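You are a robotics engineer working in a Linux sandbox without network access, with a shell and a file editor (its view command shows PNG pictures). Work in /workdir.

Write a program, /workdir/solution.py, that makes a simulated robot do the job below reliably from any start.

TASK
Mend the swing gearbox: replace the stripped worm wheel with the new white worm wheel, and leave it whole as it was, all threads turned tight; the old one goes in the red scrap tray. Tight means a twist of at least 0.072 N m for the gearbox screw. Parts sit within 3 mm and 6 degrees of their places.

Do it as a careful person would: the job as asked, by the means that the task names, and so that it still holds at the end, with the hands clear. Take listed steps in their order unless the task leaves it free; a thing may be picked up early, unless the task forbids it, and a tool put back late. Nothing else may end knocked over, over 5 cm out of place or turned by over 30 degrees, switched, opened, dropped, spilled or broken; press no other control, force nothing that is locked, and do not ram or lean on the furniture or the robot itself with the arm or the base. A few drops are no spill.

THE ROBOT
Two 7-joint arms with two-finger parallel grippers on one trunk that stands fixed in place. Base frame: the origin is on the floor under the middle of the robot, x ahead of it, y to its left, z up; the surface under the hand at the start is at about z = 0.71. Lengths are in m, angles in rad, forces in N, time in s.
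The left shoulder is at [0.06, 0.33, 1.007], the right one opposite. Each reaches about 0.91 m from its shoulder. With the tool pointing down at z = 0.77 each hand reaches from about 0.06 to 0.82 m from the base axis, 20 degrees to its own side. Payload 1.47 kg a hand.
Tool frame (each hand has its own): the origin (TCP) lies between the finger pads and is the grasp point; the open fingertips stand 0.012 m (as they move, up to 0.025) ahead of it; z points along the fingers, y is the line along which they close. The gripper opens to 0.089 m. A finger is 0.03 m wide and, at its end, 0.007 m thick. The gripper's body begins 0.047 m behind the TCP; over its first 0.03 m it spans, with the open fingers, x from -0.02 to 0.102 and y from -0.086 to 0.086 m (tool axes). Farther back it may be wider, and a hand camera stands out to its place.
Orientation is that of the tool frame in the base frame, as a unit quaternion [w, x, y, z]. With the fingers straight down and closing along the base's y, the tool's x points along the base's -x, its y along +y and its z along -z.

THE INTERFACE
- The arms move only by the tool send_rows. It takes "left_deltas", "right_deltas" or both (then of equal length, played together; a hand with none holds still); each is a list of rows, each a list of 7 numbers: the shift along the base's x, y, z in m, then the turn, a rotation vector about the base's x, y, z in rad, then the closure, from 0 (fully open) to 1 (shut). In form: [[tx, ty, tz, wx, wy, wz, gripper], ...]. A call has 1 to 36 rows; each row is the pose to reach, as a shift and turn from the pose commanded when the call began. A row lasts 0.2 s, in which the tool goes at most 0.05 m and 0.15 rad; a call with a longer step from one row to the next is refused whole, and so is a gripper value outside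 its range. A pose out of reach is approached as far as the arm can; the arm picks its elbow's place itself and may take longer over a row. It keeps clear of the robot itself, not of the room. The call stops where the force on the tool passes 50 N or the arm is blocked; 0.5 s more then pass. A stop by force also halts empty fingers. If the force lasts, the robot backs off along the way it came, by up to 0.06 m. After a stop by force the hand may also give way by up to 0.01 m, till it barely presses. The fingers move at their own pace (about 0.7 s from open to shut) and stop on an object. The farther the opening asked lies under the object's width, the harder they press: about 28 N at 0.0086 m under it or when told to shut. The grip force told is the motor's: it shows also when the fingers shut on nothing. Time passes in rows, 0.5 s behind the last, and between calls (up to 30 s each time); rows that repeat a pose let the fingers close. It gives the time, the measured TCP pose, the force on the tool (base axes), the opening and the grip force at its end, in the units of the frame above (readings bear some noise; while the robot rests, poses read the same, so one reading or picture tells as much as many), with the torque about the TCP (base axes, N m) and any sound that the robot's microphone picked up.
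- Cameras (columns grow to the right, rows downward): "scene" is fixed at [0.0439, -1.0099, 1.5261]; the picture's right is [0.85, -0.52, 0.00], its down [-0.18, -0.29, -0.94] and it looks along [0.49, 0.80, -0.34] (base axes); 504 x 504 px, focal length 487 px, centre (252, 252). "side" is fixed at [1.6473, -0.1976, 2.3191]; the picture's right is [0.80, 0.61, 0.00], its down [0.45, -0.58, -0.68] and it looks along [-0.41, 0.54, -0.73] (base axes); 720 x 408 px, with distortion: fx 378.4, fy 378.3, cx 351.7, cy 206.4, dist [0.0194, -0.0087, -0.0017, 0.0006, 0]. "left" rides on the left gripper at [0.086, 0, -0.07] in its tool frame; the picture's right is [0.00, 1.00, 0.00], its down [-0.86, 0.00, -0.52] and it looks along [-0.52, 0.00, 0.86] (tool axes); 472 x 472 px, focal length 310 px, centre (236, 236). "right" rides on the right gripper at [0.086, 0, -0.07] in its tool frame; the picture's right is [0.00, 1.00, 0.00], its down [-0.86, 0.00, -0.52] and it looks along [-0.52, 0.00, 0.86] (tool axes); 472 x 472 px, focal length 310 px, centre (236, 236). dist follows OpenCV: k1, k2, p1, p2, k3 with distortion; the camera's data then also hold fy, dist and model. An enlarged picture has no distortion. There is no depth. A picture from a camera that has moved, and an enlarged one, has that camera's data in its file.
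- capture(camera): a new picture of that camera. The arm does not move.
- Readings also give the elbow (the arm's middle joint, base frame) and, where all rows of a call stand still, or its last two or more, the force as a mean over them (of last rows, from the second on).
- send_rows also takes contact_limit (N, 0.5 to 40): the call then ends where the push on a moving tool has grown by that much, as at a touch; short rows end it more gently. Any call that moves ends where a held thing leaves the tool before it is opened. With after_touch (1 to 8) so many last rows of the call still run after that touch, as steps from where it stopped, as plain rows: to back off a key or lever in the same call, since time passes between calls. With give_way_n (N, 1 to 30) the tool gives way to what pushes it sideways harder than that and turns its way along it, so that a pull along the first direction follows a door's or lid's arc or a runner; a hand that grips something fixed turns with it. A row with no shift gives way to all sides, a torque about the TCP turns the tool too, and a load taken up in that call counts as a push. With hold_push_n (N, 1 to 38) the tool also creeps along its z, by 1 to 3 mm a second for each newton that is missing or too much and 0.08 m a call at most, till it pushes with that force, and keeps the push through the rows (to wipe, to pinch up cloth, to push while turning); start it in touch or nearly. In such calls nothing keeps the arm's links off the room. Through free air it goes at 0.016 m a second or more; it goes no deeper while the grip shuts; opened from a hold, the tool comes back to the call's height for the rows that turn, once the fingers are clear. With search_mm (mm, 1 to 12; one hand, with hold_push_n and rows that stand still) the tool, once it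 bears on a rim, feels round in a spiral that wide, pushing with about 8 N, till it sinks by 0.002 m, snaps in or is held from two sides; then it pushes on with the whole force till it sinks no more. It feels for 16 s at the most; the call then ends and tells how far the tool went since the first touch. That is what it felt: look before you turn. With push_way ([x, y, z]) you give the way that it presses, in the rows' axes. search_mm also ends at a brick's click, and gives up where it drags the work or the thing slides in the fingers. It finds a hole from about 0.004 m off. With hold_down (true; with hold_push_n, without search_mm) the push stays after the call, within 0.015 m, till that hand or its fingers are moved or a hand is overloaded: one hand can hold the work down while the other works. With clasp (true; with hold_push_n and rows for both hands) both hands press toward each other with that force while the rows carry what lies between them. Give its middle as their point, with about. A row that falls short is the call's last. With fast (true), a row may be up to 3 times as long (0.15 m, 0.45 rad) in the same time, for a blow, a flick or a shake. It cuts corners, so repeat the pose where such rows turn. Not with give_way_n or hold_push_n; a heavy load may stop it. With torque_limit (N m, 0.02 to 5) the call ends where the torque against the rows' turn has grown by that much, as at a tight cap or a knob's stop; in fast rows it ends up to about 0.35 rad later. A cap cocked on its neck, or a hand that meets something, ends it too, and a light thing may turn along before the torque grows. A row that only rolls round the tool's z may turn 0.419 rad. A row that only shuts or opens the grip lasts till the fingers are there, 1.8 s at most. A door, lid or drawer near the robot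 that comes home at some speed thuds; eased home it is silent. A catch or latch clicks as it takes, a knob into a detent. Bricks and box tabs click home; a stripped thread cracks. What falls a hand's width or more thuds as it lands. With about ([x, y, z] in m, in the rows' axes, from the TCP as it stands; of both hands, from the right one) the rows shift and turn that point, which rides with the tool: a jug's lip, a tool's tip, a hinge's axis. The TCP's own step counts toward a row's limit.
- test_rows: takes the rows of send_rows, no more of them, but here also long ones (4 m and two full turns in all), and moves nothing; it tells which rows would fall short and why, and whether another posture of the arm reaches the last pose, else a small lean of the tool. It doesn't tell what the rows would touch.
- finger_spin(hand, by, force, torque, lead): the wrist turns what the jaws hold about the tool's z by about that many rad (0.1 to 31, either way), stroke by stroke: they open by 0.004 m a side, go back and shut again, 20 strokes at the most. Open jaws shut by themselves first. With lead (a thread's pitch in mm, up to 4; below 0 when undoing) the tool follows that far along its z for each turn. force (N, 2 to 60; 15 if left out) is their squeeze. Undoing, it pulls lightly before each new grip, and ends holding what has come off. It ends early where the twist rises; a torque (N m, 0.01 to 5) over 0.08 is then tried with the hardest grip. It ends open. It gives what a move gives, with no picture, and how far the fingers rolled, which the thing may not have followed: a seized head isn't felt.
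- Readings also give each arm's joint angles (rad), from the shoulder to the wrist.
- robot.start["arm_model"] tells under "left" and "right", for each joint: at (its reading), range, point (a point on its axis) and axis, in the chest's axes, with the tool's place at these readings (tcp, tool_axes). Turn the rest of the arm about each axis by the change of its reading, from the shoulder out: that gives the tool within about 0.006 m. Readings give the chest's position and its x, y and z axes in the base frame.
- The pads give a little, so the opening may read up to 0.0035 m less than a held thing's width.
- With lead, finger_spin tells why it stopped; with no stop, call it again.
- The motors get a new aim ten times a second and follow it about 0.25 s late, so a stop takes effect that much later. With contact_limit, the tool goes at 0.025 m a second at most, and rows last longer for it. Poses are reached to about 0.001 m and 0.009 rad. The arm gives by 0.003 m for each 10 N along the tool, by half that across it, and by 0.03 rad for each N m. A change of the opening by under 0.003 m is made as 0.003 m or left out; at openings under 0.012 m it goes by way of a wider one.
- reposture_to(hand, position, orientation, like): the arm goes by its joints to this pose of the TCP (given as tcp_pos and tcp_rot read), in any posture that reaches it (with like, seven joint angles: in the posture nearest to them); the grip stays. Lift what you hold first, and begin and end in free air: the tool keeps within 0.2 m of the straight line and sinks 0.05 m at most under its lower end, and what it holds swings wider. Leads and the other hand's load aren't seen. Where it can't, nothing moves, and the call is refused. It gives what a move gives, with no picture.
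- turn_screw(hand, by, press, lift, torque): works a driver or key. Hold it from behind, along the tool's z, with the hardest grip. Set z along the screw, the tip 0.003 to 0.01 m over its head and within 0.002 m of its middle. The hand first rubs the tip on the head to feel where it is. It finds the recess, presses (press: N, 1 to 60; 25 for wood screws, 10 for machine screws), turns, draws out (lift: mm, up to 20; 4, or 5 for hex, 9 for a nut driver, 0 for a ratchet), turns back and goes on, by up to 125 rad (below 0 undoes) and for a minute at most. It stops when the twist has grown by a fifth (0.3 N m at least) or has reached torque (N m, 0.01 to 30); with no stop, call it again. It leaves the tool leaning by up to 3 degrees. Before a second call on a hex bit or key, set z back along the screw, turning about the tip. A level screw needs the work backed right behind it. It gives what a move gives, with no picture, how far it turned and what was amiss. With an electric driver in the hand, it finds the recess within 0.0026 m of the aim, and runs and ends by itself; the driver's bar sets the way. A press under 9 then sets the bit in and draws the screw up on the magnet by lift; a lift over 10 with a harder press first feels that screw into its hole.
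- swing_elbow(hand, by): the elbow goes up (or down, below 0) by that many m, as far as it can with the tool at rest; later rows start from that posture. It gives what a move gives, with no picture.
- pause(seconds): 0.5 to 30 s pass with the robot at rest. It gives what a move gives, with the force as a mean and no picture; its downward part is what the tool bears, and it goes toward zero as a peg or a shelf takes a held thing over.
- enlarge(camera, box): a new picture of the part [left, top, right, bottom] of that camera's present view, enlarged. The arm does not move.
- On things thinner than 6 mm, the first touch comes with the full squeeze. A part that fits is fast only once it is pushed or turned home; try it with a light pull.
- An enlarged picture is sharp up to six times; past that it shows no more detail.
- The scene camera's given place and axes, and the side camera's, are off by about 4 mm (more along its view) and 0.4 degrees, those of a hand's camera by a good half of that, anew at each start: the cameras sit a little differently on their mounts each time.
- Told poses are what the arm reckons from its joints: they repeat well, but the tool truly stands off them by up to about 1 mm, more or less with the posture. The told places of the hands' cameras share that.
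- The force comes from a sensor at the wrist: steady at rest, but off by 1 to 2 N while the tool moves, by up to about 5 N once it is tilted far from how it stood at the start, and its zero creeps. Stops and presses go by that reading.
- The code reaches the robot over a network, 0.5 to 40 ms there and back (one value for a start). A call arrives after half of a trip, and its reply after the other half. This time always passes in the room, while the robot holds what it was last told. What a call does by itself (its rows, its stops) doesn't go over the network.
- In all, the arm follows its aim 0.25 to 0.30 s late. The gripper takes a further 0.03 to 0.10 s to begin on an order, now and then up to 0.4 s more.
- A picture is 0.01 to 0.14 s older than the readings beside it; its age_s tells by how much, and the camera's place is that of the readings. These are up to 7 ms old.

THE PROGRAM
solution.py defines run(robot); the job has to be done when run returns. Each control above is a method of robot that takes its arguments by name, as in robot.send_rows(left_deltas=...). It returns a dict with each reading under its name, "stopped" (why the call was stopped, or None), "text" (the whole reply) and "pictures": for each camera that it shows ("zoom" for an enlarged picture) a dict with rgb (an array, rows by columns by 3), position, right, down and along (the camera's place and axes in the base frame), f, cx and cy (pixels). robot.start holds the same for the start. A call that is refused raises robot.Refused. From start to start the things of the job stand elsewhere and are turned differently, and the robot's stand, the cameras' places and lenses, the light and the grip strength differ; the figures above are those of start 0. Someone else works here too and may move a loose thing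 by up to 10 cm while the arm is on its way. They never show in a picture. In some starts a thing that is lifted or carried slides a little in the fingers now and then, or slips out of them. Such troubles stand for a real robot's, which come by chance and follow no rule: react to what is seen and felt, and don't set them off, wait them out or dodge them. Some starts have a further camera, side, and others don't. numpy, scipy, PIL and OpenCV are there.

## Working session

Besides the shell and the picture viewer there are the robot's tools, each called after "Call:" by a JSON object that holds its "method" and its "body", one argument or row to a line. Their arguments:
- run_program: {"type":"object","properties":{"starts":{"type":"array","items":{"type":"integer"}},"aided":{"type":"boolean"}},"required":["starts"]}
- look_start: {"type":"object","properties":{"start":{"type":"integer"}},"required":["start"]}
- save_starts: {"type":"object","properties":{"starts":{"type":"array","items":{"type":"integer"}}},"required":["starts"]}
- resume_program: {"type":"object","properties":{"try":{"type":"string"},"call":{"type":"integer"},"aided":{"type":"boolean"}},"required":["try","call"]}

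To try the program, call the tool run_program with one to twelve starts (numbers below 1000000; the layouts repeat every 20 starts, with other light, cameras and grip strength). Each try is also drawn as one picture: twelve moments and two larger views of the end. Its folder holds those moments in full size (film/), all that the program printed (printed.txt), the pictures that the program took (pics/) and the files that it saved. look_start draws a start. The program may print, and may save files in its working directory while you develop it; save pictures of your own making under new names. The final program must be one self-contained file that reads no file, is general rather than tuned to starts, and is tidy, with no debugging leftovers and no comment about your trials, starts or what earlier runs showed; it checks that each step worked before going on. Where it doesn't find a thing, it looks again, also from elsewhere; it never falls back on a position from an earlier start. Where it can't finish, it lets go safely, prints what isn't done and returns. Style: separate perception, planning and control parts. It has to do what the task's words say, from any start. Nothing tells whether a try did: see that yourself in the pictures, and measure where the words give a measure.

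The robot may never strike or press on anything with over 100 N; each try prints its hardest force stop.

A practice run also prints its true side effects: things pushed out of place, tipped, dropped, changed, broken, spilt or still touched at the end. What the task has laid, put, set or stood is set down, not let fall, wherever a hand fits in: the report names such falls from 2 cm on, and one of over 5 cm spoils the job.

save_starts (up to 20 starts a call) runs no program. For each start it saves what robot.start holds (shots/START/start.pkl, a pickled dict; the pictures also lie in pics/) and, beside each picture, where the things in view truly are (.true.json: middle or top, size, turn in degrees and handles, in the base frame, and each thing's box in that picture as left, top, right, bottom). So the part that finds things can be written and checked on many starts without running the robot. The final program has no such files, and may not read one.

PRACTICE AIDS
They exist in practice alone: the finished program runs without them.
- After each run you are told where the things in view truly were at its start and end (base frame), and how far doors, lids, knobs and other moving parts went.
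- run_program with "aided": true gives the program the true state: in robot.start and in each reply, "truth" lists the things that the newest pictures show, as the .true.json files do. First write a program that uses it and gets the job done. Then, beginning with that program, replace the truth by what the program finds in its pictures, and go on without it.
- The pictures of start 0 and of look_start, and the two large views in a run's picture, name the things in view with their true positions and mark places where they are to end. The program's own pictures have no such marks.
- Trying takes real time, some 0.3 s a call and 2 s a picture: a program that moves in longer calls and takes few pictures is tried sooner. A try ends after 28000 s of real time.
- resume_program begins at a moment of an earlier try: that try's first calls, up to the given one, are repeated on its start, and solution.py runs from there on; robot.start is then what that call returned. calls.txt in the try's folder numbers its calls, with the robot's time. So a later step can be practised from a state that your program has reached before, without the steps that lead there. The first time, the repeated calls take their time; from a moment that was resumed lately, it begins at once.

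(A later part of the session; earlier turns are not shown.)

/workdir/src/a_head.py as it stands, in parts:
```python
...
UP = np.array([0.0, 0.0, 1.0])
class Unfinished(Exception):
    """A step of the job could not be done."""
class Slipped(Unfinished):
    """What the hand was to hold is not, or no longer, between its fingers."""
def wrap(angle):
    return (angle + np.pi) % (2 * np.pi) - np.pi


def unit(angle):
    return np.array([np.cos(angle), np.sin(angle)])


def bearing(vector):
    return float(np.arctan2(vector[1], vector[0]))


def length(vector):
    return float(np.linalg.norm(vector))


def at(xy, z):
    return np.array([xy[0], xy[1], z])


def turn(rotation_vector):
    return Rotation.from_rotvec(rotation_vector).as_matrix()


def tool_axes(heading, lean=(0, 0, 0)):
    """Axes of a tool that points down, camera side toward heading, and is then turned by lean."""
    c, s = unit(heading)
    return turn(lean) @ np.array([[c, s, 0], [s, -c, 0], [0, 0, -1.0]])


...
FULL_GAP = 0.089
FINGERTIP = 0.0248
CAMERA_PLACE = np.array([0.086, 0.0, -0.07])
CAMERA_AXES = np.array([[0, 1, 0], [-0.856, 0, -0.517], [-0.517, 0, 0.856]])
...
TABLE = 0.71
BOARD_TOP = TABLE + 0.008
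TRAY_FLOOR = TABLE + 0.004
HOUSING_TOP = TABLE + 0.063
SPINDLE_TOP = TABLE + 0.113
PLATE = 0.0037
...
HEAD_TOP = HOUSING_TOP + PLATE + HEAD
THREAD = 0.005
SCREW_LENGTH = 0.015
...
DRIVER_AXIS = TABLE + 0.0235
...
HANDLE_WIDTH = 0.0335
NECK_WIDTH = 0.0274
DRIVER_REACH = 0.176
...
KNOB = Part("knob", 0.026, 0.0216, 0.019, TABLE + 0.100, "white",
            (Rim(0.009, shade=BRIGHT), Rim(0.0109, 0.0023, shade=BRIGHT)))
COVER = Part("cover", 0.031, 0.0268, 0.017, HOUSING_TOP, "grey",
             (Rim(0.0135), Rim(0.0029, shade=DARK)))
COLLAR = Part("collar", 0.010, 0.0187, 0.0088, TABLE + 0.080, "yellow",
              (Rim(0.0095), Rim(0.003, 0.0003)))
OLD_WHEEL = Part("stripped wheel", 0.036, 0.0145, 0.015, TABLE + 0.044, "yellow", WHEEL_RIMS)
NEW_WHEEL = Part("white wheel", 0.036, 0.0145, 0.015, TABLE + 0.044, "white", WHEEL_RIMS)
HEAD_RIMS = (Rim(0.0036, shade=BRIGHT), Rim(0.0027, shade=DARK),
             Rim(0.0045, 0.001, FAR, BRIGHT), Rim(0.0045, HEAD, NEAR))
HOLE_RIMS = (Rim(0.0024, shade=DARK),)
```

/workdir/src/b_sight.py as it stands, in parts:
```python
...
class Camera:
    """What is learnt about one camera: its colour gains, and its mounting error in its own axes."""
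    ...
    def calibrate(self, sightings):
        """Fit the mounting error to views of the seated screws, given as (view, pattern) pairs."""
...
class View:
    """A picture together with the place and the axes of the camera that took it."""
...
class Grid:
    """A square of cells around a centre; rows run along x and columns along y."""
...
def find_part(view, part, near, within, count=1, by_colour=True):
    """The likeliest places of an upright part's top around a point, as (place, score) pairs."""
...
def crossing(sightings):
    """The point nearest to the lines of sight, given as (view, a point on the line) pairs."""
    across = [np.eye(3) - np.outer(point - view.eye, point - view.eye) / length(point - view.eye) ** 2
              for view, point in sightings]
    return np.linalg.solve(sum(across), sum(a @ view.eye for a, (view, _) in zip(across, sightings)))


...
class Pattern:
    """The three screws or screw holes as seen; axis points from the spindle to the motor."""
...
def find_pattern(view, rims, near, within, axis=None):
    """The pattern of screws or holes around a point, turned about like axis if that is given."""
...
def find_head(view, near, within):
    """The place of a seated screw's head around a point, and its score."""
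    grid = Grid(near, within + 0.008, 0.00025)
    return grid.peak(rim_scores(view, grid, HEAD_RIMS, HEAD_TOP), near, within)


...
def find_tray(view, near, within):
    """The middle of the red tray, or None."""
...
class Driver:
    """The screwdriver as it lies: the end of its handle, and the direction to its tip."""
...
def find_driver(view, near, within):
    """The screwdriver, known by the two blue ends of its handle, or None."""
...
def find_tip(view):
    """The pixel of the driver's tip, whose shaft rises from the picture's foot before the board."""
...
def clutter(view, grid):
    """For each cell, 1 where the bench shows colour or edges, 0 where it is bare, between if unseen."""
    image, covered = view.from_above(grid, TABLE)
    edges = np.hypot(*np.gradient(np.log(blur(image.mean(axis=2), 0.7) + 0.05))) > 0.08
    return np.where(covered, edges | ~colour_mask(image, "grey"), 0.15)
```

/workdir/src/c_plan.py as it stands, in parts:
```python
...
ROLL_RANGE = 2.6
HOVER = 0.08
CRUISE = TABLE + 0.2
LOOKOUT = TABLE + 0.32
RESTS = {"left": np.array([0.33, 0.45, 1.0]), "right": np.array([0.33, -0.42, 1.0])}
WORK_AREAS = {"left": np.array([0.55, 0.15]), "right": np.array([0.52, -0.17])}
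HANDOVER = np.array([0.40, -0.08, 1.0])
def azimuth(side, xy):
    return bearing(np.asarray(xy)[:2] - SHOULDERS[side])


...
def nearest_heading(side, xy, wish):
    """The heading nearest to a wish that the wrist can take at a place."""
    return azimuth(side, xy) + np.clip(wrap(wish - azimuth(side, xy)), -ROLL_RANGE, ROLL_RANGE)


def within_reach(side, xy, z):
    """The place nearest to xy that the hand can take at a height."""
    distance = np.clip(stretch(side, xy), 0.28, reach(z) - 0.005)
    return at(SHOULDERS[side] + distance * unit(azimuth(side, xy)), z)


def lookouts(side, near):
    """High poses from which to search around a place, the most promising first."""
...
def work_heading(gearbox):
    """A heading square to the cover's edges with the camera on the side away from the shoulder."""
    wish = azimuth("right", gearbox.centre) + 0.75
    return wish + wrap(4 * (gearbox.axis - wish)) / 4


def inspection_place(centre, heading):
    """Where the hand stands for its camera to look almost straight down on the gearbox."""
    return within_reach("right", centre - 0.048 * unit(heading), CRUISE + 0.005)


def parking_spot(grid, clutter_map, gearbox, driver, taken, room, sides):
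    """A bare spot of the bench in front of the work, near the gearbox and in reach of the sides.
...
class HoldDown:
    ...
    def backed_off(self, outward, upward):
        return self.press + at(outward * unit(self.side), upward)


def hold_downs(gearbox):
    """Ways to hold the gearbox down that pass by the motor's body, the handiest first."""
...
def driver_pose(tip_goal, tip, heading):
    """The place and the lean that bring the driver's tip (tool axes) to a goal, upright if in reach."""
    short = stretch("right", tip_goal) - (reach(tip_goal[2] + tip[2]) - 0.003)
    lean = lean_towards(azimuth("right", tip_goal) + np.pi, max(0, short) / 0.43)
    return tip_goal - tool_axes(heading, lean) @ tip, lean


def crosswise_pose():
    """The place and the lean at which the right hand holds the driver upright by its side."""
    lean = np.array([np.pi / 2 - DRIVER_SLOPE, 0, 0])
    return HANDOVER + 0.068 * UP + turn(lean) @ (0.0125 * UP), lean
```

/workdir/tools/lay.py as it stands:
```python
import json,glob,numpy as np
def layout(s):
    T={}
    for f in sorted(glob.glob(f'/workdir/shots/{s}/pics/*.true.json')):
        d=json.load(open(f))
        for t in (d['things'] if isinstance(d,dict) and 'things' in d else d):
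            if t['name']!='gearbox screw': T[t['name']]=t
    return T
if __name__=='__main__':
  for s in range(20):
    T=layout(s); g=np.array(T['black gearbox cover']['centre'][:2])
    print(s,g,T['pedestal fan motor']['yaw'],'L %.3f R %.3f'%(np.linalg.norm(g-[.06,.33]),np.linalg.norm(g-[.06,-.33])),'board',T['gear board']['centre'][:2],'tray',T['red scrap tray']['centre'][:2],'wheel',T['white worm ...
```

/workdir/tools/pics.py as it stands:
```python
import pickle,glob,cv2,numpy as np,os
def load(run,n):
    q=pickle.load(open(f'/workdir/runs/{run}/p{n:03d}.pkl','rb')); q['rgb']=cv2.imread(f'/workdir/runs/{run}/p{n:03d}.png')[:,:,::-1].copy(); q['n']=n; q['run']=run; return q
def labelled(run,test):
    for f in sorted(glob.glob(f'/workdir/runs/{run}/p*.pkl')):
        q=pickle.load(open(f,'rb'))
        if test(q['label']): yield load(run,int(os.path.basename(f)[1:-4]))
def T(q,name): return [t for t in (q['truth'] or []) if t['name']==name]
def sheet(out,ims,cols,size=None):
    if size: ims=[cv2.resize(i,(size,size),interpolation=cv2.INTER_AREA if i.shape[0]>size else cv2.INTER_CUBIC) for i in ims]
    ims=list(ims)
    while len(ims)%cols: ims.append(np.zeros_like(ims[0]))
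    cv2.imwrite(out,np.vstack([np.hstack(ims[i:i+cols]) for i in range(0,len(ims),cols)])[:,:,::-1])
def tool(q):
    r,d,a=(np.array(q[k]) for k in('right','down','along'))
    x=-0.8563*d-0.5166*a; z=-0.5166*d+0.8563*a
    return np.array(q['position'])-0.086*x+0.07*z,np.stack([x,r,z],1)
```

```bash
cd /workdir; cat > src/d_control.py <<'E'

# ---------------------------------------------------------------------------------------------
# Control
# ---------------------------------------------------------------------------------------------

class Arm:
    """One arm with its gripper and camera.

    The pose that it is meant to have is a place (aim), a heading, a lean and the fingers' gap.
    Rows count from the pose that the robot holds as commanded; origin is the reckoning of that.
    """

    def __init__(self, robot, side):
        self.robot, self.side = robot, side
        self.camera = Camera(robot.start["pictures"][side])
        self.read(robot.start)
        self.gap = min(self.opening + 0.0005, FULL_GAP)
        self.heading = 0.0
        self.sync()

    def read(self, reply):
        self.reply = reply
        w, x, y, z = reply[self.side + "_tcp_rot"]
        self.place = np.array(reply[self.side + "_tcp_pos"])
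        self.axes = Rotation.from_quat([x, y, z, w]).as_matrix()
        self.force = np.array(reply.get(self.side + "_mean force", reply[self.side + "_ft_force"]))
        self.twist = reply[self.side + "_torque"][2]
        self.opening = reply[self.side + "_opening"]
        self.roll = reply[self.side + "_joint angles"][6]

    def measured(self):
        """The place, heading and lean as read; the wrist's roll tells which way round it stands."""
        pivot = np.cross(-UP, self.axes[:, 2])
        lean = pivot / max(length(pivot), 1e-9) * np.arctan2(length(pivot), -self.axes[2, 2])
        near = self.heading
        if length(lean) < 0.3:
            near = azimuth(self.side, self.place) + (self.roll if self.side == "left" else -self.roll)
        return self.place, near + wrap(bearing((turn(-lean) @ self.axes)[:, 0]) - near), lean

    def sync(self):
        self.aim, self.heading, self.lean = self.origin = self.measured()

    def pose(self, place=None, heading=None, lean=None, gap=None):
        """A pose that is like the present one wherever nothing else is given."""
        return (self.aim if place is None else np.array(place, float),
                self.heading if heading is None else heading,
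                self.lean if lean is None else np.array(lean, float),
                self.gap if gap is None else gap)

    def interpolate(self, route, step):
        """Cut a route into poses that lie one row apart."""
        last, poses = self.origin, []
        for place, heading, lean, gap in route:
            shift, roll, tilt = length(place - last[0]), abs(heading - last[1]), length(lean - last[2])
            only_rolls = shift < 0.003 and tilt < 0.01 and length(lean) < 0.01
            count = int(np.ceil(max(1, shift / step, (tilt + roll) / (0.41 if only_rolls else 0.14))))
            for k in range(1, count + 1):
                poses.append((*(a + (b - a) * k / count for a, b in zip(last, (place, heading, lean))), gap))
            last = (place, heading, lean)
        return poses

    def rows(self, poses):
        """Poses as the robot takes them, with each turn continuing the one before."""
        start, spin, rows = tool_axes(*self.origin[1:]), np.zeros(3), []
        for place, heading, lean, gap in poses:
            short = Rotation.from_matrix(tool_axes(heading, lean) @ start.T).as_rotvec()
            long = short * (1 - 2 * np.pi / max(length(short), 1e-9))
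            spin = short if length(short - spin) < length(long - spin) else long
            closure = np.clip(1 - gap / FULL_GAP, 0, 1)
            rows.append([float(value) for value in (*(place - self.origin[0]), *spin, closure)])
        return {self.side + "_deltas": rows}

    def can_follow(self, route):
        return "short" not in self.robot.test_rows(**self.rows(route))["text"]

    def follow(self, route, step=0.04, **options):
        """Go along a route; returns why the robot stopped early, if it did."""
        poses = self.interpolate(route, step)
        for first in range(0, len(poses), 36):
            batch = poses[first:first + 36]
            self.read(self.robot.send_rows(**self.rows(batch), **options))
            self.aim, self.heading, self.lean, self.gap = batch[-1]
            stopped = self.reply["stopped"]
            if stopped:
                self.sync()
                if not options and "left the tool" not in stopped:
                    raise Unfinished(f"the {self.side} arm {stopped}")
                return stopped
            if "out of reach" in self.reply["text"]:
                self.sync()
                if length(self.aim - batch[-1][0]) > 0.004:
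                    raise Unfinished(f"the {self.side} arm does not reach {batch[-1][0].round(3)}")
            else:
                trust = 0.3 if length(self.force) < 3.5 else 0
                self.origin = tuple(a + trust * (b - a) for a, b in zip(batch[-1], self.measured()))
        return None

    def move(self, place=None, heading=None, lean=None, gap=None, dwell=0, step=0.04, **options):
        return self.follow([self.pose(place, heading, lean, gap)] * (1 + dwell), step, **options)

    def rise(self, z, step=0.04):
        self.move(at(self.aim, max(z, self.aim[2])), step=step)

    def stay(self, count, **options):
        """Send rows that stand still."""
        self.read(self.robot.send_rows(**self.rows([(*self.origin, self.gap)] * count), **options))
        if self.reply["stopped"] or options:
            self.sync()

    def grip(self, gap):
        self.gap = gap
        self.stay(3)

    def touch(self, goal, force):
        """Go straight toward a goal till the hand is pushed back; tells whether it was."""
        start, heading, lean, _ = self.pose()
        stopped = self.move(goal, contact_limit=force)
        if stopped and "on the row's line" in stopped:
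            way = (goal - start) / length(goal - start)
            self.origin = (start + way * ((self.place - start) @ way), heading, lean)
            self.aim, self.heading, self.lean = self.origin
        return bool(stopped)

    def travel(self, place, heading, height=CRUISE, gap=None):
        """Go up to a height, across, and down to a pose with the fingers pointing down."""
        upright = np.zeros(3)
        start, over = at(self.aim, max(height, self.aim[2])), at(place, max(height, place[2]))
        route = [self.pose(start, lean=upright)]
        meanwhile = 0.14 * length(over - start) / 0.04
        partway = heading - np.clip(heading - self.heading, -meanwhile, meanwhile)
        if abs(partway - self.heading) > 0.3:
            route.append(self.pose(start, partway, upright, gap))
        route += [self.pose(over, heading, upright, gap), self.pose(place, heading, upright, gap)]
        return self.follow(route)

    def rest(self):
        place = RESTS[self.side]
        self.travel(place, nearest_heading(self.side, place, self.heading))

    def holds(self, width):
        return abs(self.opening - width) < 0.0025

    def turn_screw(self, **options):
        self.read(self.robot.turn_screw(hand=self.side, **options))
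        self.sync()
        return self.reply["stopped"] or ""

    def look(self, point=None, radius=None):
        """A view from the hand's camera, enlarged around a point if one is given."""
        if point is None:
            return self.camera.view(self.robot.capture(camera=self.side)["pictures"][self.side])
        told = self.robot.start["pictures"][self.side]
        seen = CAMERA_AXES @ ((point - self.place) @ self.axes - CAMERA_PLACE)
        half = int(np.clip(told["f"] * radius / seen[2], 40, told["cx"]))
        column, row = np.clip(told["cx"] + told["f"] * seen[:2] / seen[2], half, 2 * told["cx"] - half)
        box = [int(column) - half, int(row) - half, int(column) + half, int(row) + half]
        return self.camera.view(self.robot.enlarge(camera=self.side, box=box)["pictures"]["zoom"])

E
cat > src/e_job.py <<'E'

# ---------------------------------------------------------------------------------------------
# The job
# ---------------------------------------------------------------------------------------------

STROKE_RISE = 0.00062
SCREW_GAP = 0.016
TIGHT_TWIST = 0.18


class Job:
    """The steps of the repair, each with its checks."""

    def __init__(self, robot):
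        self.left, self.right = Arm(robot, "left"), Arm(robot, "right")
        self.gearbox = None
        self.driver = None
        self.spots = {}
        self.tops = {}

    # Finding things

    def search(self, arm, name, near, recognise):
        """Look around a place from one lookout after the other till recognise(view) finds a thing."""
        for place, heading in lookouts(arm.side, near[:2]):
            arm.travel(place, heading)
            found = recognise(arm.look())
            if found is not None:
                return found
        raise Unfinished(f"the {name} is not to be seen")

    def search_closed_gearbox(self, near, within):
        def recognise(view):
            for top, _ in find_part(view, KNOB, at(near, KNOB.seat + KNOB.height), within, count=4):
                close = self.right.look(at(top, HEAD_TOP), 0.075)
                top, score = find_part(close, KNOB, top, 0.008)[0]
                pattern = find_pattern(close, HEAD_RIMS, at(top, HEAD_TOP), 0.006)
                if score > 0.6 and pattern.count >= 2:
                    return pattern
            return None

        return self.search(self.right, "gearbox", near, recognise)

    def inspect(self, rims, z, heading=None):
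        """Look straight down on the gearbox's screws or holes, and take its place from them."""
        arm, known = self.right, self.gearbox
        heading = work_heading(known) if heading is None else heading
        arm.travel(inspection_place(known.centre, heading), heading)
        view = arm.look(at(known.centre, z), 0.062)
        seen = find_pattern(view, rims, at(known.centre, z), 0.012, known.axis)
        if seen.count < 3:
            raise Unfinished("the gearbox is not to be seen")
        self.gearbox = seen
        return view, seen

    def locate(self, arm, part, heading):
        """Hover over a loose part and return the place of its top."""
        def sight(top, aside=0.0):
            place = at(top[:2] + aside * unit(heading + np.pi / 2), top[2] + HOVER)
            arm.travel(place, nearest_heading(arm.side, top, heading), gap=part.open_gap,
                       height=CRUISE if length(top[:2] - arm.aim[:2]) > 0.07 else 0)
            view = arm.look(top, 0.035)
            return (view, *find_part(view, part, top, 0.018)[0])

        def recognise(view):
            for top, _ in find_part(view, part, self.tops[part], 0.22, count=4):
                top, score = find_part(arm.look(top, 0.04), part, top, 0.008)[0]
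                if score > 0.8:
                    return top
            return None

        if part in self.spots:
            _, top, score = sight(self.tops[part])
            if score > 0.8 and length(top - self.tops[part]) < 0.006:
                return top
        top = self.search(arm, part.name, self.tops[part], recognise)
        aside = -0.06 * np.sign(unit(heading + np.pi / 2) @ unit(azimuth(arm.side, top)))
        sightings = [sight(top, aside), sight(top)]
        if min(score for _, _, score in sightings) < 0.8:
            raise Unfinished(f"the {part.name} is not to be seen from close by")
        return crossing([(view, seen) for view, seen, _ in sightings])

    def survey(self):
        """Find the gearbox and the driver, calibrate the right camera, and choose parking spots."""
        arm = self.right
        self.left.rest()
        self.gearbox = self.search_closed_gearbox(WORK_AREAS["right"], 0.3)
        self.driver = self.search(arm, "screwdriver", WORK_AREAS["right"],
                                  lambda view: find_driver(view, WORK_AREAS["right"], 0.3))
        front = np.array([self.driver.butt[0] - 0.1, self.gearbox.centre[1]])
        place = within_reach("right", front - [0.04, 0], LOOKOUT)
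        arm.travel(place, nearest_heading("right", place, np.pi), gap=0)
        grid = Grid(front, 0.3, 0.003)
        clutter_map = clutter(arm.look(), grid)

        ahead = azimuth("right", self.gearbox.centre)
        self.gearbox = self.inspect_anew(ahead + 1.4)
        arm.camera.calibrate([self.inspect(HEAD_RIMS, HEAD_TOP, ahead + side) for side in (1.4, -1.4)])
        self.inspect(HEAD_RIMS, HEAD_TOP)

        taken = []
        for part in (COVER, COLLAR, KNOB, OLD_WHEEL):
            room = 0.055 if part is COVER else 0.02
            sides = ("left", "right") if part is OLD_WHEEL else ("right",)
            self.spots[part] = parking_spot(grid, clutter_map, self.gearbox, self.driver, taken, room, sides)
            taken.append((self.spots[part], room))
        board = self.driver.butt + 0.1 * unit(self.driver.direction) + [0.06, 0]
        self.tops[NEW_WHEEL] = at(board, BOARD_TOP + NEW_WHEEL.height)

    def inspect_anew(self, heading):
        arm, centre = self.right, self.gearbox.centre
        arm.travel(inspection_place(centre, heading), heading)
        return find_pattern(arm.look(at(centre, HEAD_TOP), 0.065), HEAD_RIMS, at(centre, HEAD_TOP), 0.012)

    # Handling the parts

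    def grasp(self, arm, part, top, heading):
        """From above a part, go down around it and grip it."""
        grasp = top + (FINGERTIP - part.depth) * UP
        arm.move(top + (FINGERTIP + 0.012) * UP, heading, np.zeros(3), part.open_gap)
        if arm.touch(grasp, 4) and arm.place[2] > grasp[2] + 0.003:
            raise Unfinished(f"the fingers met something beside the {part.name}")
        arm.grip(0)
        self.check_hold(arm, part)

    def check_hold(self, arm, part):
        """Make sure that the part is in the hand; returns how far its top is off the tool's axis."""
        top = arm.place + (FINGERTIP - part.depth) * arm.axes[:, 2]
        seen, score = find_part(arm.look(top, 0.025), part, top, 0.008, by_colour=False)[0]
        if not arm.holds(part.width):
            raise Slipped(f"the {part.name} is not in the hand")
        return length(seen - top) if score > 0.5 else None

    def take_off(self, part, heading):
        """Lift the uppermost part off the spindle."""
        arm = self.right
        if arm.gap > 0:
            self.grasp(arm, part, at(self.gearbox.centre, part.seat + part.height), heading)
        if arm.touch(arm.aim + 0.014 * UP, 7) and arm.holds(part.width):
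            raise Unfinished(f"the {part.name} does not come off")
        arm.rise(SPINDLE_TOP + 0.018 + part.hang, step=0.012)
        self.check_hold(arm, part)

    def pick_up(self, arm, part, heading):
        top = self.locate(arm, part, heading)
        self.grasp(arm, part, top, nearest_heading(arm.side, top, heading))
        arm.rise(arm.aim[2] + 0.025, step=0.01)
        self.check_hold(arm, part)

    def set_down(self, arm, part, xy, floor):
        """Stand the part in the hand on the bench or in the tray, and see that it stands there."""
        z = floor + part.hang
        arm.travel(at(xy, z + 0.025), nearest_heading(arm.side, xy, arm.heading), SPINDLE_TOP + 0.018 + part.hang)
        self.check_hold(arm, part)
        if not arm.touch(at(xy, z - 0.006), 3):
            raise Unfinished(f"nothing bears the {part.name}")
        arm.grip(part.open_gap)
        top = at(xy, floor + part.height)
        arm.rise(top[2] + HOVER)
        self.tops[part], score = find_part(arm.look(top, 0.035), part, top, 0.012)[0]
        if score < 0.8:
            raise Unfinished(f"the {part.name} does not stand where it was put")

    def put_on(self, part, heading_to_axis=None):
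        """Slide the part in the right hand down the spindle to its seat."""
        arm = self.right
        if part is KNOB:
            self.inspect(HEAD_RIMS, HEAD_TOP)
        else:
            self.inspect(HOLE_RIMS, HOUSING_TOP)
        centre = self.gearbox.centre
        heading = arm.heading
        if heading_to_axis is not None:
            heading += wrap(self.gearbox.axis + heading_to_axis - heading)
        arm.move(at(centre, SPINDLE_TOP + 0.018 + part.hang), heading)
        self.check_hold(arm, part)
        z = part.seat + part.hang
        arm.move(at(centre, SPINDLE_TOP + 0.004 + part.hang))
        arm.touch(at(centre, z - 0.003), 4)
        if arm.place[2] > z + 0.0015:
            arm.stay(11, hold_push_n=35 if part is KNOB else 10, search_mm=3)
        if arm.place[2] > z + 0.0025:
            raise Unfinished(f"the {part.name} does not go down to its seat")
        self.check_hold(arm, part)
        arm.grip(part.open_gap)
        arm.rise(CRUISE)

    def pull_knob(self):
        """Pull the knob loose with the right hand while the left one holds the gearbox down."""
        left, right = self.left, self.right
        for hold in hold_downs(self.gearbox):
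            route = [left.pose(hold.backed_off(0.1, 0.17), hold.heading, hold.lean, 0),
                     left.pose(hold.backed_off(0.03, 0.03), hold.heading, hold.lean, 0)]
            halfway = left.pose((left.aim + route[0][0]) / 2, (left.heading + hold.heading) / 2, hold.lean / 2, 0)
            if left.can_follow([halfway, *route, left.pose(hold.backed_off(0, -0.008), hold.heading, hold.lean)]):
                break
        else:
            raise Unfinished("the left hand cannot get to the gearbox to hold it down")
        top = at(self.gearbox.centre, KNOB.seat + KNOB.height)
        heading = nearest_heading("right", top, hold.side + np.pi)
        right.travel(top + HOVER * UP, heading)
        self.grasp(right, KNOB, top, heading)
        left.follow([*route, left.pose(hold.backed_off(0, 0.008), hold.heading, hold.lean, 0)])
        if not left.touch(hold.backed_off(0, -0.01), 5):
            raise Unfinished("the left hand does not bear on the gearbox")
        left.stay(7, hold_push_n=24, push_way=[0, 0, -1], hold_down=True)
        seated = right.place[2]
        while right.place[2] < seated + 0.005 and right.force[2] > -40:
            right.move(right.aim + 0.002 * UP)
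        left.follow([left.pose(hold.backed_off(0, 0.012), hold.heading, hold.lean), *route[::-1]])
        left.move(RESTS["left"], nearest_heading("left", RESTS["left"], left.heading), np.zeros(3))

    # The screws

    def feel_head(self, xy):
        """How far a screw's head stands over its seat, felt with shut fingers."""
        arm = self.right
        arm.rise(HEAD_TOP + FINGERTIP + 0.016)
        arm.grip(0)
        arm.touch(at(xy, HEAD_TOP + FINGERTIP - 0.003), 2)
        height = arm.place[2] - FINGERTIP - HEAD_TOP
        arm.rise(HEAD_TOP + FINGERTIP + 0.016)
        return height

    def spin(self, xy, way, strokes):
        """Turn a screw by its head with the fingers: way is 1 to undo it and -1 to run it down."""
        arm = self.right
        first, last = (azimuth("right", xy) + end * way * ROLL_RANGE for end in (-1, 1))
        plate = HOUSING_TOP + PLATE + FINGERTIP
        arm.travel(at(xy, plate + 0.02), first, SPINDLE_TOP + FINGERTIP + 0.015, SCREW_GAP)
        arm.touch(at(xy, plate - 0.003), 3)
        low = at(xy, arm.place[2] + 0.0006)
        start, end = (low, low + STROKE_RISE * UP)[::way]
        arm.move(start)
        for stroke in range(strokes):
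            if stroke:
                arm.follow([arm.pose(gap=SCREW_GAP), arm.pose(start, first, np.zeros(3), SCREW_GAP)])
            arm.follow([arm.pose(start, gap=0), arm.pose(end, last, gap=0)])
        arm.grip(SCREW_GAP)

    def undo_screws(self):
        for k in range(3):
            xy = self.inspect(HEAD_RIMS, HEAD_TOP + THREAD * k / 3)[1].places[k]
            strokes = 9
            for _ in range(3):
                self.spin(xy, 1, strokes)
                missing = THREAD - self.feel_head(xy)
                if missing < 0.0016:
                    break
                strokes = int(missing / STROKE_RISE) + 1
            else:
                raise Unfinished("a screw does not come loose")

    def run_down_screws(self):
        for k in range(3):
            xy = self.inspect(HEAD_RIMS, HEAD_TOP + THREAD * (1 - k / 3))[1].places[k]
            strokes = 8
            for _ in range(3):
                self.spin(xy, -1, strokes)
                left_over = self.feel_head(xy)
                if left_over < 0.001:
                    break
                strokes = int(min(left_over, THREAD) / STROKE_RISE) + 1
            else:
                raise Unfinished("a screw does not take its thread")

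    # The screwdriver

    def sight_driver(self):
        """Hover over the driver's handle and take its place anew."""
        arm = self.right
        for _ in range(4):
            known = self.driver
            arm.travel(at(known.butt + 0.022 * unit(known.direction), DRIVER_AXIS + 0.143),
                       nearest_heading("right", known.butt, known.direction), gap=0.052)
            seen = find_driver(arm.look(), known.butt, 0.15)
            self.driver = seen or self.search(arm, "screwdriver", known.butt,
                                              lambda view: find_driver(view, known.butt, 0.3))
            if seen and length(seen.butt - known.butt) < 0.01:
                return
        raise Unfinished("the screwdriver is not to be seen from close by")

    def cradle_pose(self):
        butt, direction = self.driver.butt, self.driver.direction
        return at(butt + 0.022 * unit(direction), DRIVER_AXIS + 0.013), nearest_heading("right", butt, direction)

    def left_to_handover(self):
        self.left.travel(HANDOVER + [0, 0.26, 0.02], np.pi / 2, gap=0.06)
        self.left.move(HANDOVER + [0, 0.16, 0], lean=[-np.pi / 2, 0, 0])

    def left_takes_driver(self):
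        left = self.left
        left.move(HANDOVER + [0, 0.06, 0])
        left.touch(HANDOVER + [0, 0.008, 0], 4)
        left.grip(0)
        if not left.holds(NECK_WIDTH):
            raise Slipped("the left hand has missed the screwdriver")
        self.right.grip(0.055)

    def right_takes_driver(self):
        self.right.grip(0)
        if not self.right.holds(HANDLE_WIDTH):
            raise Slipped("the right hand has missed the screwdriver")
        self.left.grip(0.06)
        self.left.move(HANDOVER + [0, 0.24, 0])

    def fetch_driver(self):
        """Take the driver from its cradle and, with the left hand's help, grip it from behind."""
        right = self.right
        self.sight_driver()
        self.left_to_handover()
        self.sight_driver()
        grasp, heading = self.cradle_pose()
        right.move(grasp + 0.04 * UP, heading)
        right.touch(grasp, 4)
        right.grip(0)
        right.rise(grasp[2] + 0.04, step=0.01)
        right.look()
        if not right.holds(HANDLE_WIDTH):
            raise Slipped("the screwdriver is not in the hand")
        place, lean = crosswise_pose()
        right.travel(HANDOVER + [0.02, -0.19, -0.05], -np.pi / 2)
        right.follow([right.pose(place - [0, 0.05, 0], lean=lean), right.pose(place, lean=lean)])
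        self.left.look()
        self.left_takes_driver()
        right.move(HANDOVER + 0.06 * UP, lean=np.zeros(3), dwell=2)
        self.right_takes_driver()
        self.left.look()

    def return_driver(self):
        """Change back to the grip from the side and lay the driver in its cradle."""
        right = self.right
        right.travel(HANDOVER + 0.06 * UP, -np.pi / 2, SPINDLE_TOP + 0.012 + DRIVER_REACH)
        self.left.look()
        self.left_takes_driver()
        place, lean = crosswise_pose()
        right.move(place, lean=lean, dwell=2)
        self.right_takes_driver()
        right.follow([right.pose(place - [0, 0.05, 0]), right.pose(HANDOVER + [0.02, -0.19, -0.05], lean=np.zeros(3))])
        grasp, heading = self.cradle_pose()
        right.travel(grasp + 0.035 * UP, heading)
        right.look()
        right.touch(grasp - 0.004 * UP, 3)
        right.grip(0.052)
        right.rise(CRUISE)
        self.left.move(HANDOVER + [0, 0.3, 0.02], lean=np.zeros(3))
        self.left.rest()
        cradled = self.driver
        self.sight_driver()
        if length(self.driver.butt - cradled.butt) > 0.02:
            raise Unfinished("the screwdriver does not lie in its cradle")

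    def measure_tip(self, heading):
        """The driver's tip in the tool's axes: its length by touch, the rest by sight."""
        arm, driver = self.right, self.driver
        aside = unit(driver.direction + np.pi / 2)
        board = driver.butt + 0.1 * unit(driver.direction) + 0.035 * aside * np.sign(aside[0])
        arm.travel(at(board, BOARD_TOP + DRIVER_REACH + 0.02), heading, SPINDLE_TOP + 0.012 + DRIVER_REACH)
        if not arm.touch(at(board, BOARD_TOP + DRIVER_REACH - 0.02), 2):
            raise Slipped("the screwdriver's tip is not to be felt")
        ahead = arm.place[2] - BOARD_TOP + 0.0005
        arm.move(at(board + 0.02 * unit(heading), BOARD_TOP + ahead + 0.06), dwell=1)
        view = arm.look(arm.place + ahead * arm.axes[:, 2], 0.02)
        pixel = find_tip(view)
        if pixel is None:
            raise Unfinished("the screwdriver's tip is not to be seen")
        eye, ray = (view.eye - arm.place) @ arm.axes, view.ray(pixel) @ arm.axes
        return eye + ray * (ahead - eye[2]) / ray[2]

    def tighten(self, xy, tip, heading):
        """Turn one screw tight with the driver; tells whether the twist was felt."""
        arm = self.right

        def bring_tip(goal, dwell=0):
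            place, lean = driver_pose(goal, tip, heading)
            arm.move(place, heading, lean, dwell=dwell)

        clear = SPINDLE_TOP + 0.012
        bring_tip(at(arm.place + arm.axes @ tip, clear))
        bring_tip(at(xy, clear))
        bring_tip(at(xy, HEAD_TOP + 0.03), dwell=1)
        xy, score = find_head(arm.look(at(xy, HEAD_TOP), 0.02), xy, 0.006)
        if score < 0.6:
            return False
        goal = at(xy, HEAD_TOP + 0.006)
        for _ in range(5):
            bring_tip(goal)
            if length((arm.place + arm.axes @ tip)[:2] - xy) < 0.0008:
                break
        arm.look(at(xy, HEAD_TOP), 0.02)
        tight = False
        if "twist" in arm.turn_screw(by=20, press=10, lift=4, torque=0.12):
            slack = arm.twist
            arm.stay(5, hold_push_n=10)
            while arm.roll < 2.85 and arm.twist - slack < TIGHT_TWIST:
                arm.move(heading=arm.heading - 0.1, dwell=1)
            tight = arm.twist - slack >= TIGHT_TWIST
            arm.move(heading=arm.heading + 0.05)
        arm.rise(arm.aim[2] + 0.02, step=0.01)
        return tight

    def tighten_screws(self):
        screws = self.inspect(HEAD_RIMS, HEAD_TOP)[1].places
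        self.fetch_driver()
        heading = azimuth("right", self.gearbox.centre) + 1.4
        for xy in screws:
            for _ in range(3):
                if self.tighten(xy, self.measure_tip(heading), heading):
                    break
            else:
                raise Unfinished("a screw could not be turned tight")
        self.return_driver()

    # The whole

    def scrap_old_wheel(self):
        left = self.left
        self.right.rest()

        def find_the_tray(near):
            return self.search(left, "tray", near, lambda view: find_tray(view, near, 0.3))

        tray = find_the_tray(WORK_AREAS["left"])
        self.pick_up(left, OLD_WHEEL, np.pi)
        self.set_down(left, OLD_WHEEL, find_the_tray(tray), TRAY_FLOOR)
        left.look()
        left.rest()

    def run(self):
        right = self.right
        self.survey()
        self.pull_knob()
        self.take_off(KNOB, None)
        knob_heading = right.heading
        self.set_down(right, KNOB, self.spots[KNOB], TABLE)
        self.undo_screws()
        self.inspect(HEAD_RIMS, HEAD_TOP + THREAD)
        heading = work_heading(self.gearbox)
        heading_to_axis = heading - self.gearbox.axis
        for part in (COVER, COLLAR, OLD_WHEEL):
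            if part is not COVER:
                self.inspect(HOLE_RIMS, HOUSING_TOP)
            right.gap = part.open_gap
            self.take_off(part, heading)
            self.set_down(right, part, self.spots[part], TABLE)
        self.scrap_old_wheel()
        self.pick_up(right, NEW_WHEEL, np.pi)
        self.put_on(NEW_WHEEL)
        self.pick_up(right, COLLAR, heading)
        self.put_on(COLLAR)
        top = self.locate(right, COVER, heading)
        screws = at(top, TABLE + SCREW_LENGTH)
        find_pattern(right.look(screws, 0.06), HEAD_RIMS, screws, 0.004)
        self.pick_up(right, COVER, heading)
        self.put_on(COVER, heading_to_axis)
        self.run_down_screws()
        self.tighten_screws()
        self.pick_up(right, KNOB, knob_heading)
        self.put_on(KNOB)
        self.inspect(HEAD_RIMS, HEAD_TOP)
        right.rest()


def run(robot):
    try:
        Job(robot).run()
        print("The gearbox is mended.")
    except Unfinished as trouble:
        print(f"Not finished: {trouble}.")
E
cat > src/z_dev.py <<'E'


# ------------------------------- development tail -------------------------------
import pickle, traceback, sys
np.set_printoptions(precision=4, suppress=True, linewidth=200)
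def _stack(depth):
    f=sys._getframe(depth); names=[]; part=None
    while f:
        n=f.f_code.co_name
        if f.f_code.co_filename==_stack.__code__.co_filename and n not in('run','call','follow','move','look','<lambda>','<listcomp>','<genexpr>','_run','wrapped'): names.append(n)
        if part is None and isinstance(f.f_locals.get('part'),Part): part=f.f_locals['part'].name
        f=f.f_back
    return '>'.join(names[::-1])+(f'[{part}]' if part else '')
class Logged:
    SKIP=('time_s','left_','right_','chest','right joints','left joints','head pan')
    def __init__(s,robot):
        s.r=robot; s.start=robot.start; s.Refused=robot.Refused; s.f=open('log.txt','w'); s.n=0; s.known={}; s.where=''; s.truth=None; s.job=None; s.screws=None
    def note(s,*a): print('##',*a,file=s.f,flush=True)
    def watch(s,truth):
        for t in truth or []:
            if 'centre' in t and 'yaw' in t and t['name']!='gearbox screw':
                o=s.known.get(t['name'])
                if o is None or np.linalg.norm(np.array(o['centre'])-t['centre'])>0.0025 or abs(o.get('tilt',0)-t.get('tilt',0))>1 or abs(o['yaw']-t['yaw'])>2:
                    s.note('truth',t['name'],t['centre'],t.get('yaw'),t.get('tilt')); s.known[t['name']]=t
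        sc=sorted((t['centre'],t['tilt']) for t in truth or [] if t['name']=='gearbox screw')
        if len(sc)==3 and sc!=s.screws: s.note('truth screws',*[f"{c} {t}" for c,t in sc]); s.screws=sc
    def __getattr__(s,name):
        fn=getattr(s.r,name)
        def call(**kw):
            w=_stack(1)
            if w!=s.where: print('>>',w,file=s.f); s.where=w
            d=fn(**kw); s.n+=1
            side='left' if ('left_deltas' in kw or kw.get('hand')=='left' or kw.get('camera')=='left') else 'right'
            ex=' | '.join(l for l in d.get('text','').split('\n') if not l.startswith(s.SKIP)).replace("the force on the tool changed by as much as was asked; the commanded pose now lies on the row's line, as far along as the tool got",'touch')
            opts={k:(len(v) if k.endswith('deltas') else v) for k,v in kw.items() if k not in('hand','camera')}
            if side+'_tcp_pos' in d:
                print(s.n,f"{d['time_s']:.0f}",name[:5],side[0],*d[side+'_tcp_pos'],'F',*d[side+'_ft_force'],'Tz',d[side+'_torque'][2],'o',d[side+'_opening'],'J7',d[side+'_joint angles'][6],' '.join(f"{k.replace('left_deltas','n').replace('right_deltas','n')}={v}" for k,v in opts.items()),ex[:300],file=s.f,flush=True)
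            else: print(s.n,name,side[0],ex[:300] if name=='test_rows' else '',file=s.f,flush=True)
            if name in('capture','enlarge'):
                arm=getattr(s.job,side); s.truth=d.get('truth')
                for p in d['pictures'].values():
                    q={k:v for k,v in p.items() if k!='rgb'}
                    q.update(truth=d.get('truth'),label=w,side=side,tcp=arm.place,axes=arm.axes,opening=arm.opening,gains=arm.camera.gains,mount=arm.camera.mount)
                    pickle.dump(q,open(f'p{s.n:03d}.pkl','wb')); cv2.imwrite(f'p{s.n:03d}.png',p['rgb'][:,:,::-1])
                s.watch(d.get('truth'))
            return d
        return call
_run=run
def run(robot):
    robot=Logged(robot); robot.watch(robot.start.get('truth')); G=globals()
    def spy(owner,name):
        fn=owner[name] if isinstance(owner,dict) else getattr(owner,name)
        def wrapped(*a,**k):
            r=fn(*a,**k); robot.note(name,str(r).replace('array','').replace('\n','').replace('  ','')[:260]); return r
        if isinstance(owner,dict): owner[name]=wrapped
        else: setattr(owner,name,wrapped)
    for n in ('find_part','find_pattern','find_head','find_tray','find_driver','find_tip','crossing','parking_spot'): spy(G,n)
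    for n in ('feel_head','measure_tip','tighten','check_hold'):
        if hasattr(Job,n): spy(Job,n)
    init=Job.__init__
    def keep(self,r): init(self,r); robot.job=self
    Job.__init__=keep
    body=Job.run
    def traced(self):
        try: body(self)
        except Exception as e:
            robot.note('FAILED',traceback.format_exc()); print('at call',robot.n,robot.where)
            for arm in (self.right,self.left): arm.look()
            raise
    Job.run=traced
    try: _run(robot)
    except Exception as e: print('CRASH',repr(e))
    robot.note('mount',robot.job.right.camera.mount)
E
cat > build.sh <<'E'
#!/bin/sh
cd /workdir/src
if [ "$1" = final ]; then cat a_head.py b_sight.py c_plan.py d_control.py e_job.py > ../solution.py
else cat a_head.py b_sight.py c_plan.py d_control.py e_job.py z_dev.py > ../solution.py; fi
python -c "import ast;exec(open('../solution.py').read())" && python -m pyflakes ../solution.py 2>/dev/null; wc -l ../solution.py
E
chmod +x build.sh; ./build.sh
cat > tools/use.py <<'E'
import sys; sys.path.insert(0,'/workdir/tools')
from pics import *
for f in ('a_head','b_sight','c_plan'): exec(open(f'/workdir/src/{f}.py').read())
np.set_printoptions(precision=2,suppress=True,linewidth=170)
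NAMES={'knob':'cream pull knob','cover':'black gearbox cover','collar':'brass clutch collar','stripped wheel':'stripped worm wheel','white wheel':'white worm wheel'}
PARTS={p.name:p for p in (KNOB,COVER,COLLAR,OLD_WHEEL,NEW_WHEEL)}
def start(s): return pickle.load(open(f'/workdir/shots/{s}/start.pkl','rb'))
def V(q): return View(q,q['gains'],q['mount'])
E
cat > tmp/t6.py <<'E'
exec(open('tools/use.py').read())
from lay import layout
import time
for s in range(20):
    d=start(s); L=layout(s); cam=Camera(d['pictures']['right']); v=cam.view(d['pictures']['right'])
    t=L['blue screwdriver']; c=np.array(t['centre'][:2]); u=unit(np.radians(t['yaw'])); n=np.array([-u[1],u[0]])
    t0=time.time(); D=find_driver(v,WORK_AREAS['right'],0.3); t1=time.time()-t0
    tr=find_tray(Camera(d['pictures']['left']).view(d['pictures']['left']),WORK_AREAS['left'],0.3)
    g=np.array(L['cream pull knob']['centre'][:2]); ax=np.radians(L['pedestal fan motor']['yaw'])+np.pi
    G=Pattern(g,ax,None,None); DD=Driver(c-0.102*u,np.radians(t['yaw']))
    grid=Grid([DD.butt[0]-0.1,g[1]],0.3,0.003); cm=clutter(v,grid); taken=[]
    for room,sides in((0.055,['right']),(0.02,['right']),(0.02,['right']),(0.02,['left','right'])): taken.append((parking_spot(grid,cm,G,DD,taken,room,sides),room))
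    print(s,D and (np.array([(D.butt-c)@u,(D.butt-c)@n])*1000,round(np.degrees(D.direction)-t['yaw'],1)),round(t1,1),None if tr is None else (tr-L['red scrap tray']['centre'][:2])*1000,round(np.degrees(work_heading(G))),[(p-g).round(2).tolist() for p,_ in taken])
E
python tmp/t6.py
```

```text
1223 ../solution.py
0 (array([-100.11,   -3.12]), np.float64(-1.0)) 0.3 [-2.   -2.05] 92 [[-0.14, -0.01], [-0.12, -0.12], [-0.12, -0.2], [-0.14, 0.1]]
1 (array([-98.34,  -0.54]), np.float64(-3.2)) 0.1 [ 1.32 -3.79] 90 [[-0.17, 0.03], [-0.15, -0.08], [-0.14, -0.16], [-0.23, -0.07]]
2 (array([-97.96,  -3.26]), np.float64(-2.2)) 0.2 [-5.75 -1.  ] 89 [[-0.15, 0.02], [-0.08, -0.12], [-0.16, -0.09], [-0.14, -0.16]]
3 (array([-100.26,   -0.66]), np.float64(-2.4)) 0.1 [-2.  1.] 97 [[-0.02, -0.16], [0.13, 0.06], [0.13, -0.03], [-0.1, -0.09]]
4 (array([-102.5 ,    4.39]), np.float64(-1.4)) 0.2 [-2.11  1.36] 83 [[-0.11, -0.13], [-0.08, -0.23], [-0.14, -0.0], [-0.13, 0.07]]
5 (array([-98.86,   0.49]), np.float64(-2.7)) 0.2 [-7.25  4.94] 85 [[-0.14, 0.0], [-0.08, -0.11], [-0.05, -0.18], [-0.16, -0.11]]
6 (array([-98.99,   5.18]), np.float64(-1.0)) 0.1 [-5.11  0.85] 89 [[-0.14, 0.01], [-0.11, -0.1], [-0.14, 0.12], [-0.1, 0.2]]
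7 (array([-100.25,   -5.96]), np.float64(-2.3)) 0.2 [-2.97  1.05] 92 [[-0.06, -0.16], [-0.14, 0.05], [-0.15, -0.02], [-0.14, 0.13]]
8 (array([-101.22,    8.48]), np.float64(-1.7)) 0.3 [-2.5   1.25] 48 [[-0.12, -0.12], [0.0, 0.18], [-0.21, -0.04], [-0.21, 0.03]]
9 (array([-100.29,   -1.42]), np.float64(-2.0)) 0.2 [-2.88 -1.95] 86 [[-0.08, -0.15], [-0.05, -0.26], [-0.13, -0.05], [-0.13, 0.04]]
10 (array([-102.76,   -0.18]), np.float64(-1.7)) 0.1 [-4.   0.5] 88 [[-0.13, -0.0], [-0.09, -0.1], [-0.13, 0.11], [-0.09, -0.18]]
11 (array([-102.78,    3.11]), np.float64(-0.9)) 0.1 [-4.07 -0.16] 44 [[-0.04, -0.14], [-0.01, -0.24], [-0.12, 0.05], [-0.08, 0.11]]
12 (array([-101.23,   -3.45]), np.float64(-1.7)) 0.2 [-4.22 -0.42] 88 [[-0.16, -0.09], [-0.13, -0.2], [-0.13, -0.28], [-0.14, 0.02]]
13 (array([-98.56,   2.04]), np.float64(-1.8)) 0.1 [-1.75  4.  ] 105 [[-0.14, -0.05], [-0.07, -0.13], [-0.16, 0.06], [-0.14, -0.16]]
14 (array([-101.69,   -2.83]), np.float64(-0.7)) 0.2 [-3.78  5.12] 88 [[-0.14, -0.04], [-0.08, -0.14], [-0.09, -0.21], [-0.13, 0.07]]
15 (array([-97.83,  -2.13]), np.float64(-1.7)) 0.2 [-2.04 -0.23] 88 [[-0.14, -0.07], [-0.14, 0.04], [-0.13, 0.11], [-0.13, -0.18]]
16 (array([-96.58,   0.95]), np.float64(-2.5)) 0.3 [-1.81  2.29] 96 [[-0.14, -0.02], [-0.09, -0.12], [-0.15, 0.09], [-0.16, -0.13]]
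17 (array([-101.63,   -1.95]), np.float64(-2.2)) 0.2 [-0.27  2.24] 107 [[-0.02, -0.15], [0.13, -0.02], [0.1, -0.09], [-0.11, -0.08]]
18 (array([-104.62,    1.66]), np.float64(-1.1)) 0.2 [-1.6   1.88] 44 [[-0.01, -0.15], [0.03, -0.26], [0.15, -0.05], [-0.08, 0.11]]
19 (array([-102.88,    1.56]), np.float64(-1.7)) 0.2 [-1.87 -0.87] 82 [[-0.11, -0.13], [-0.13, 0.07], [-0.14, -0.01], [-0.12, 0.14]]
```

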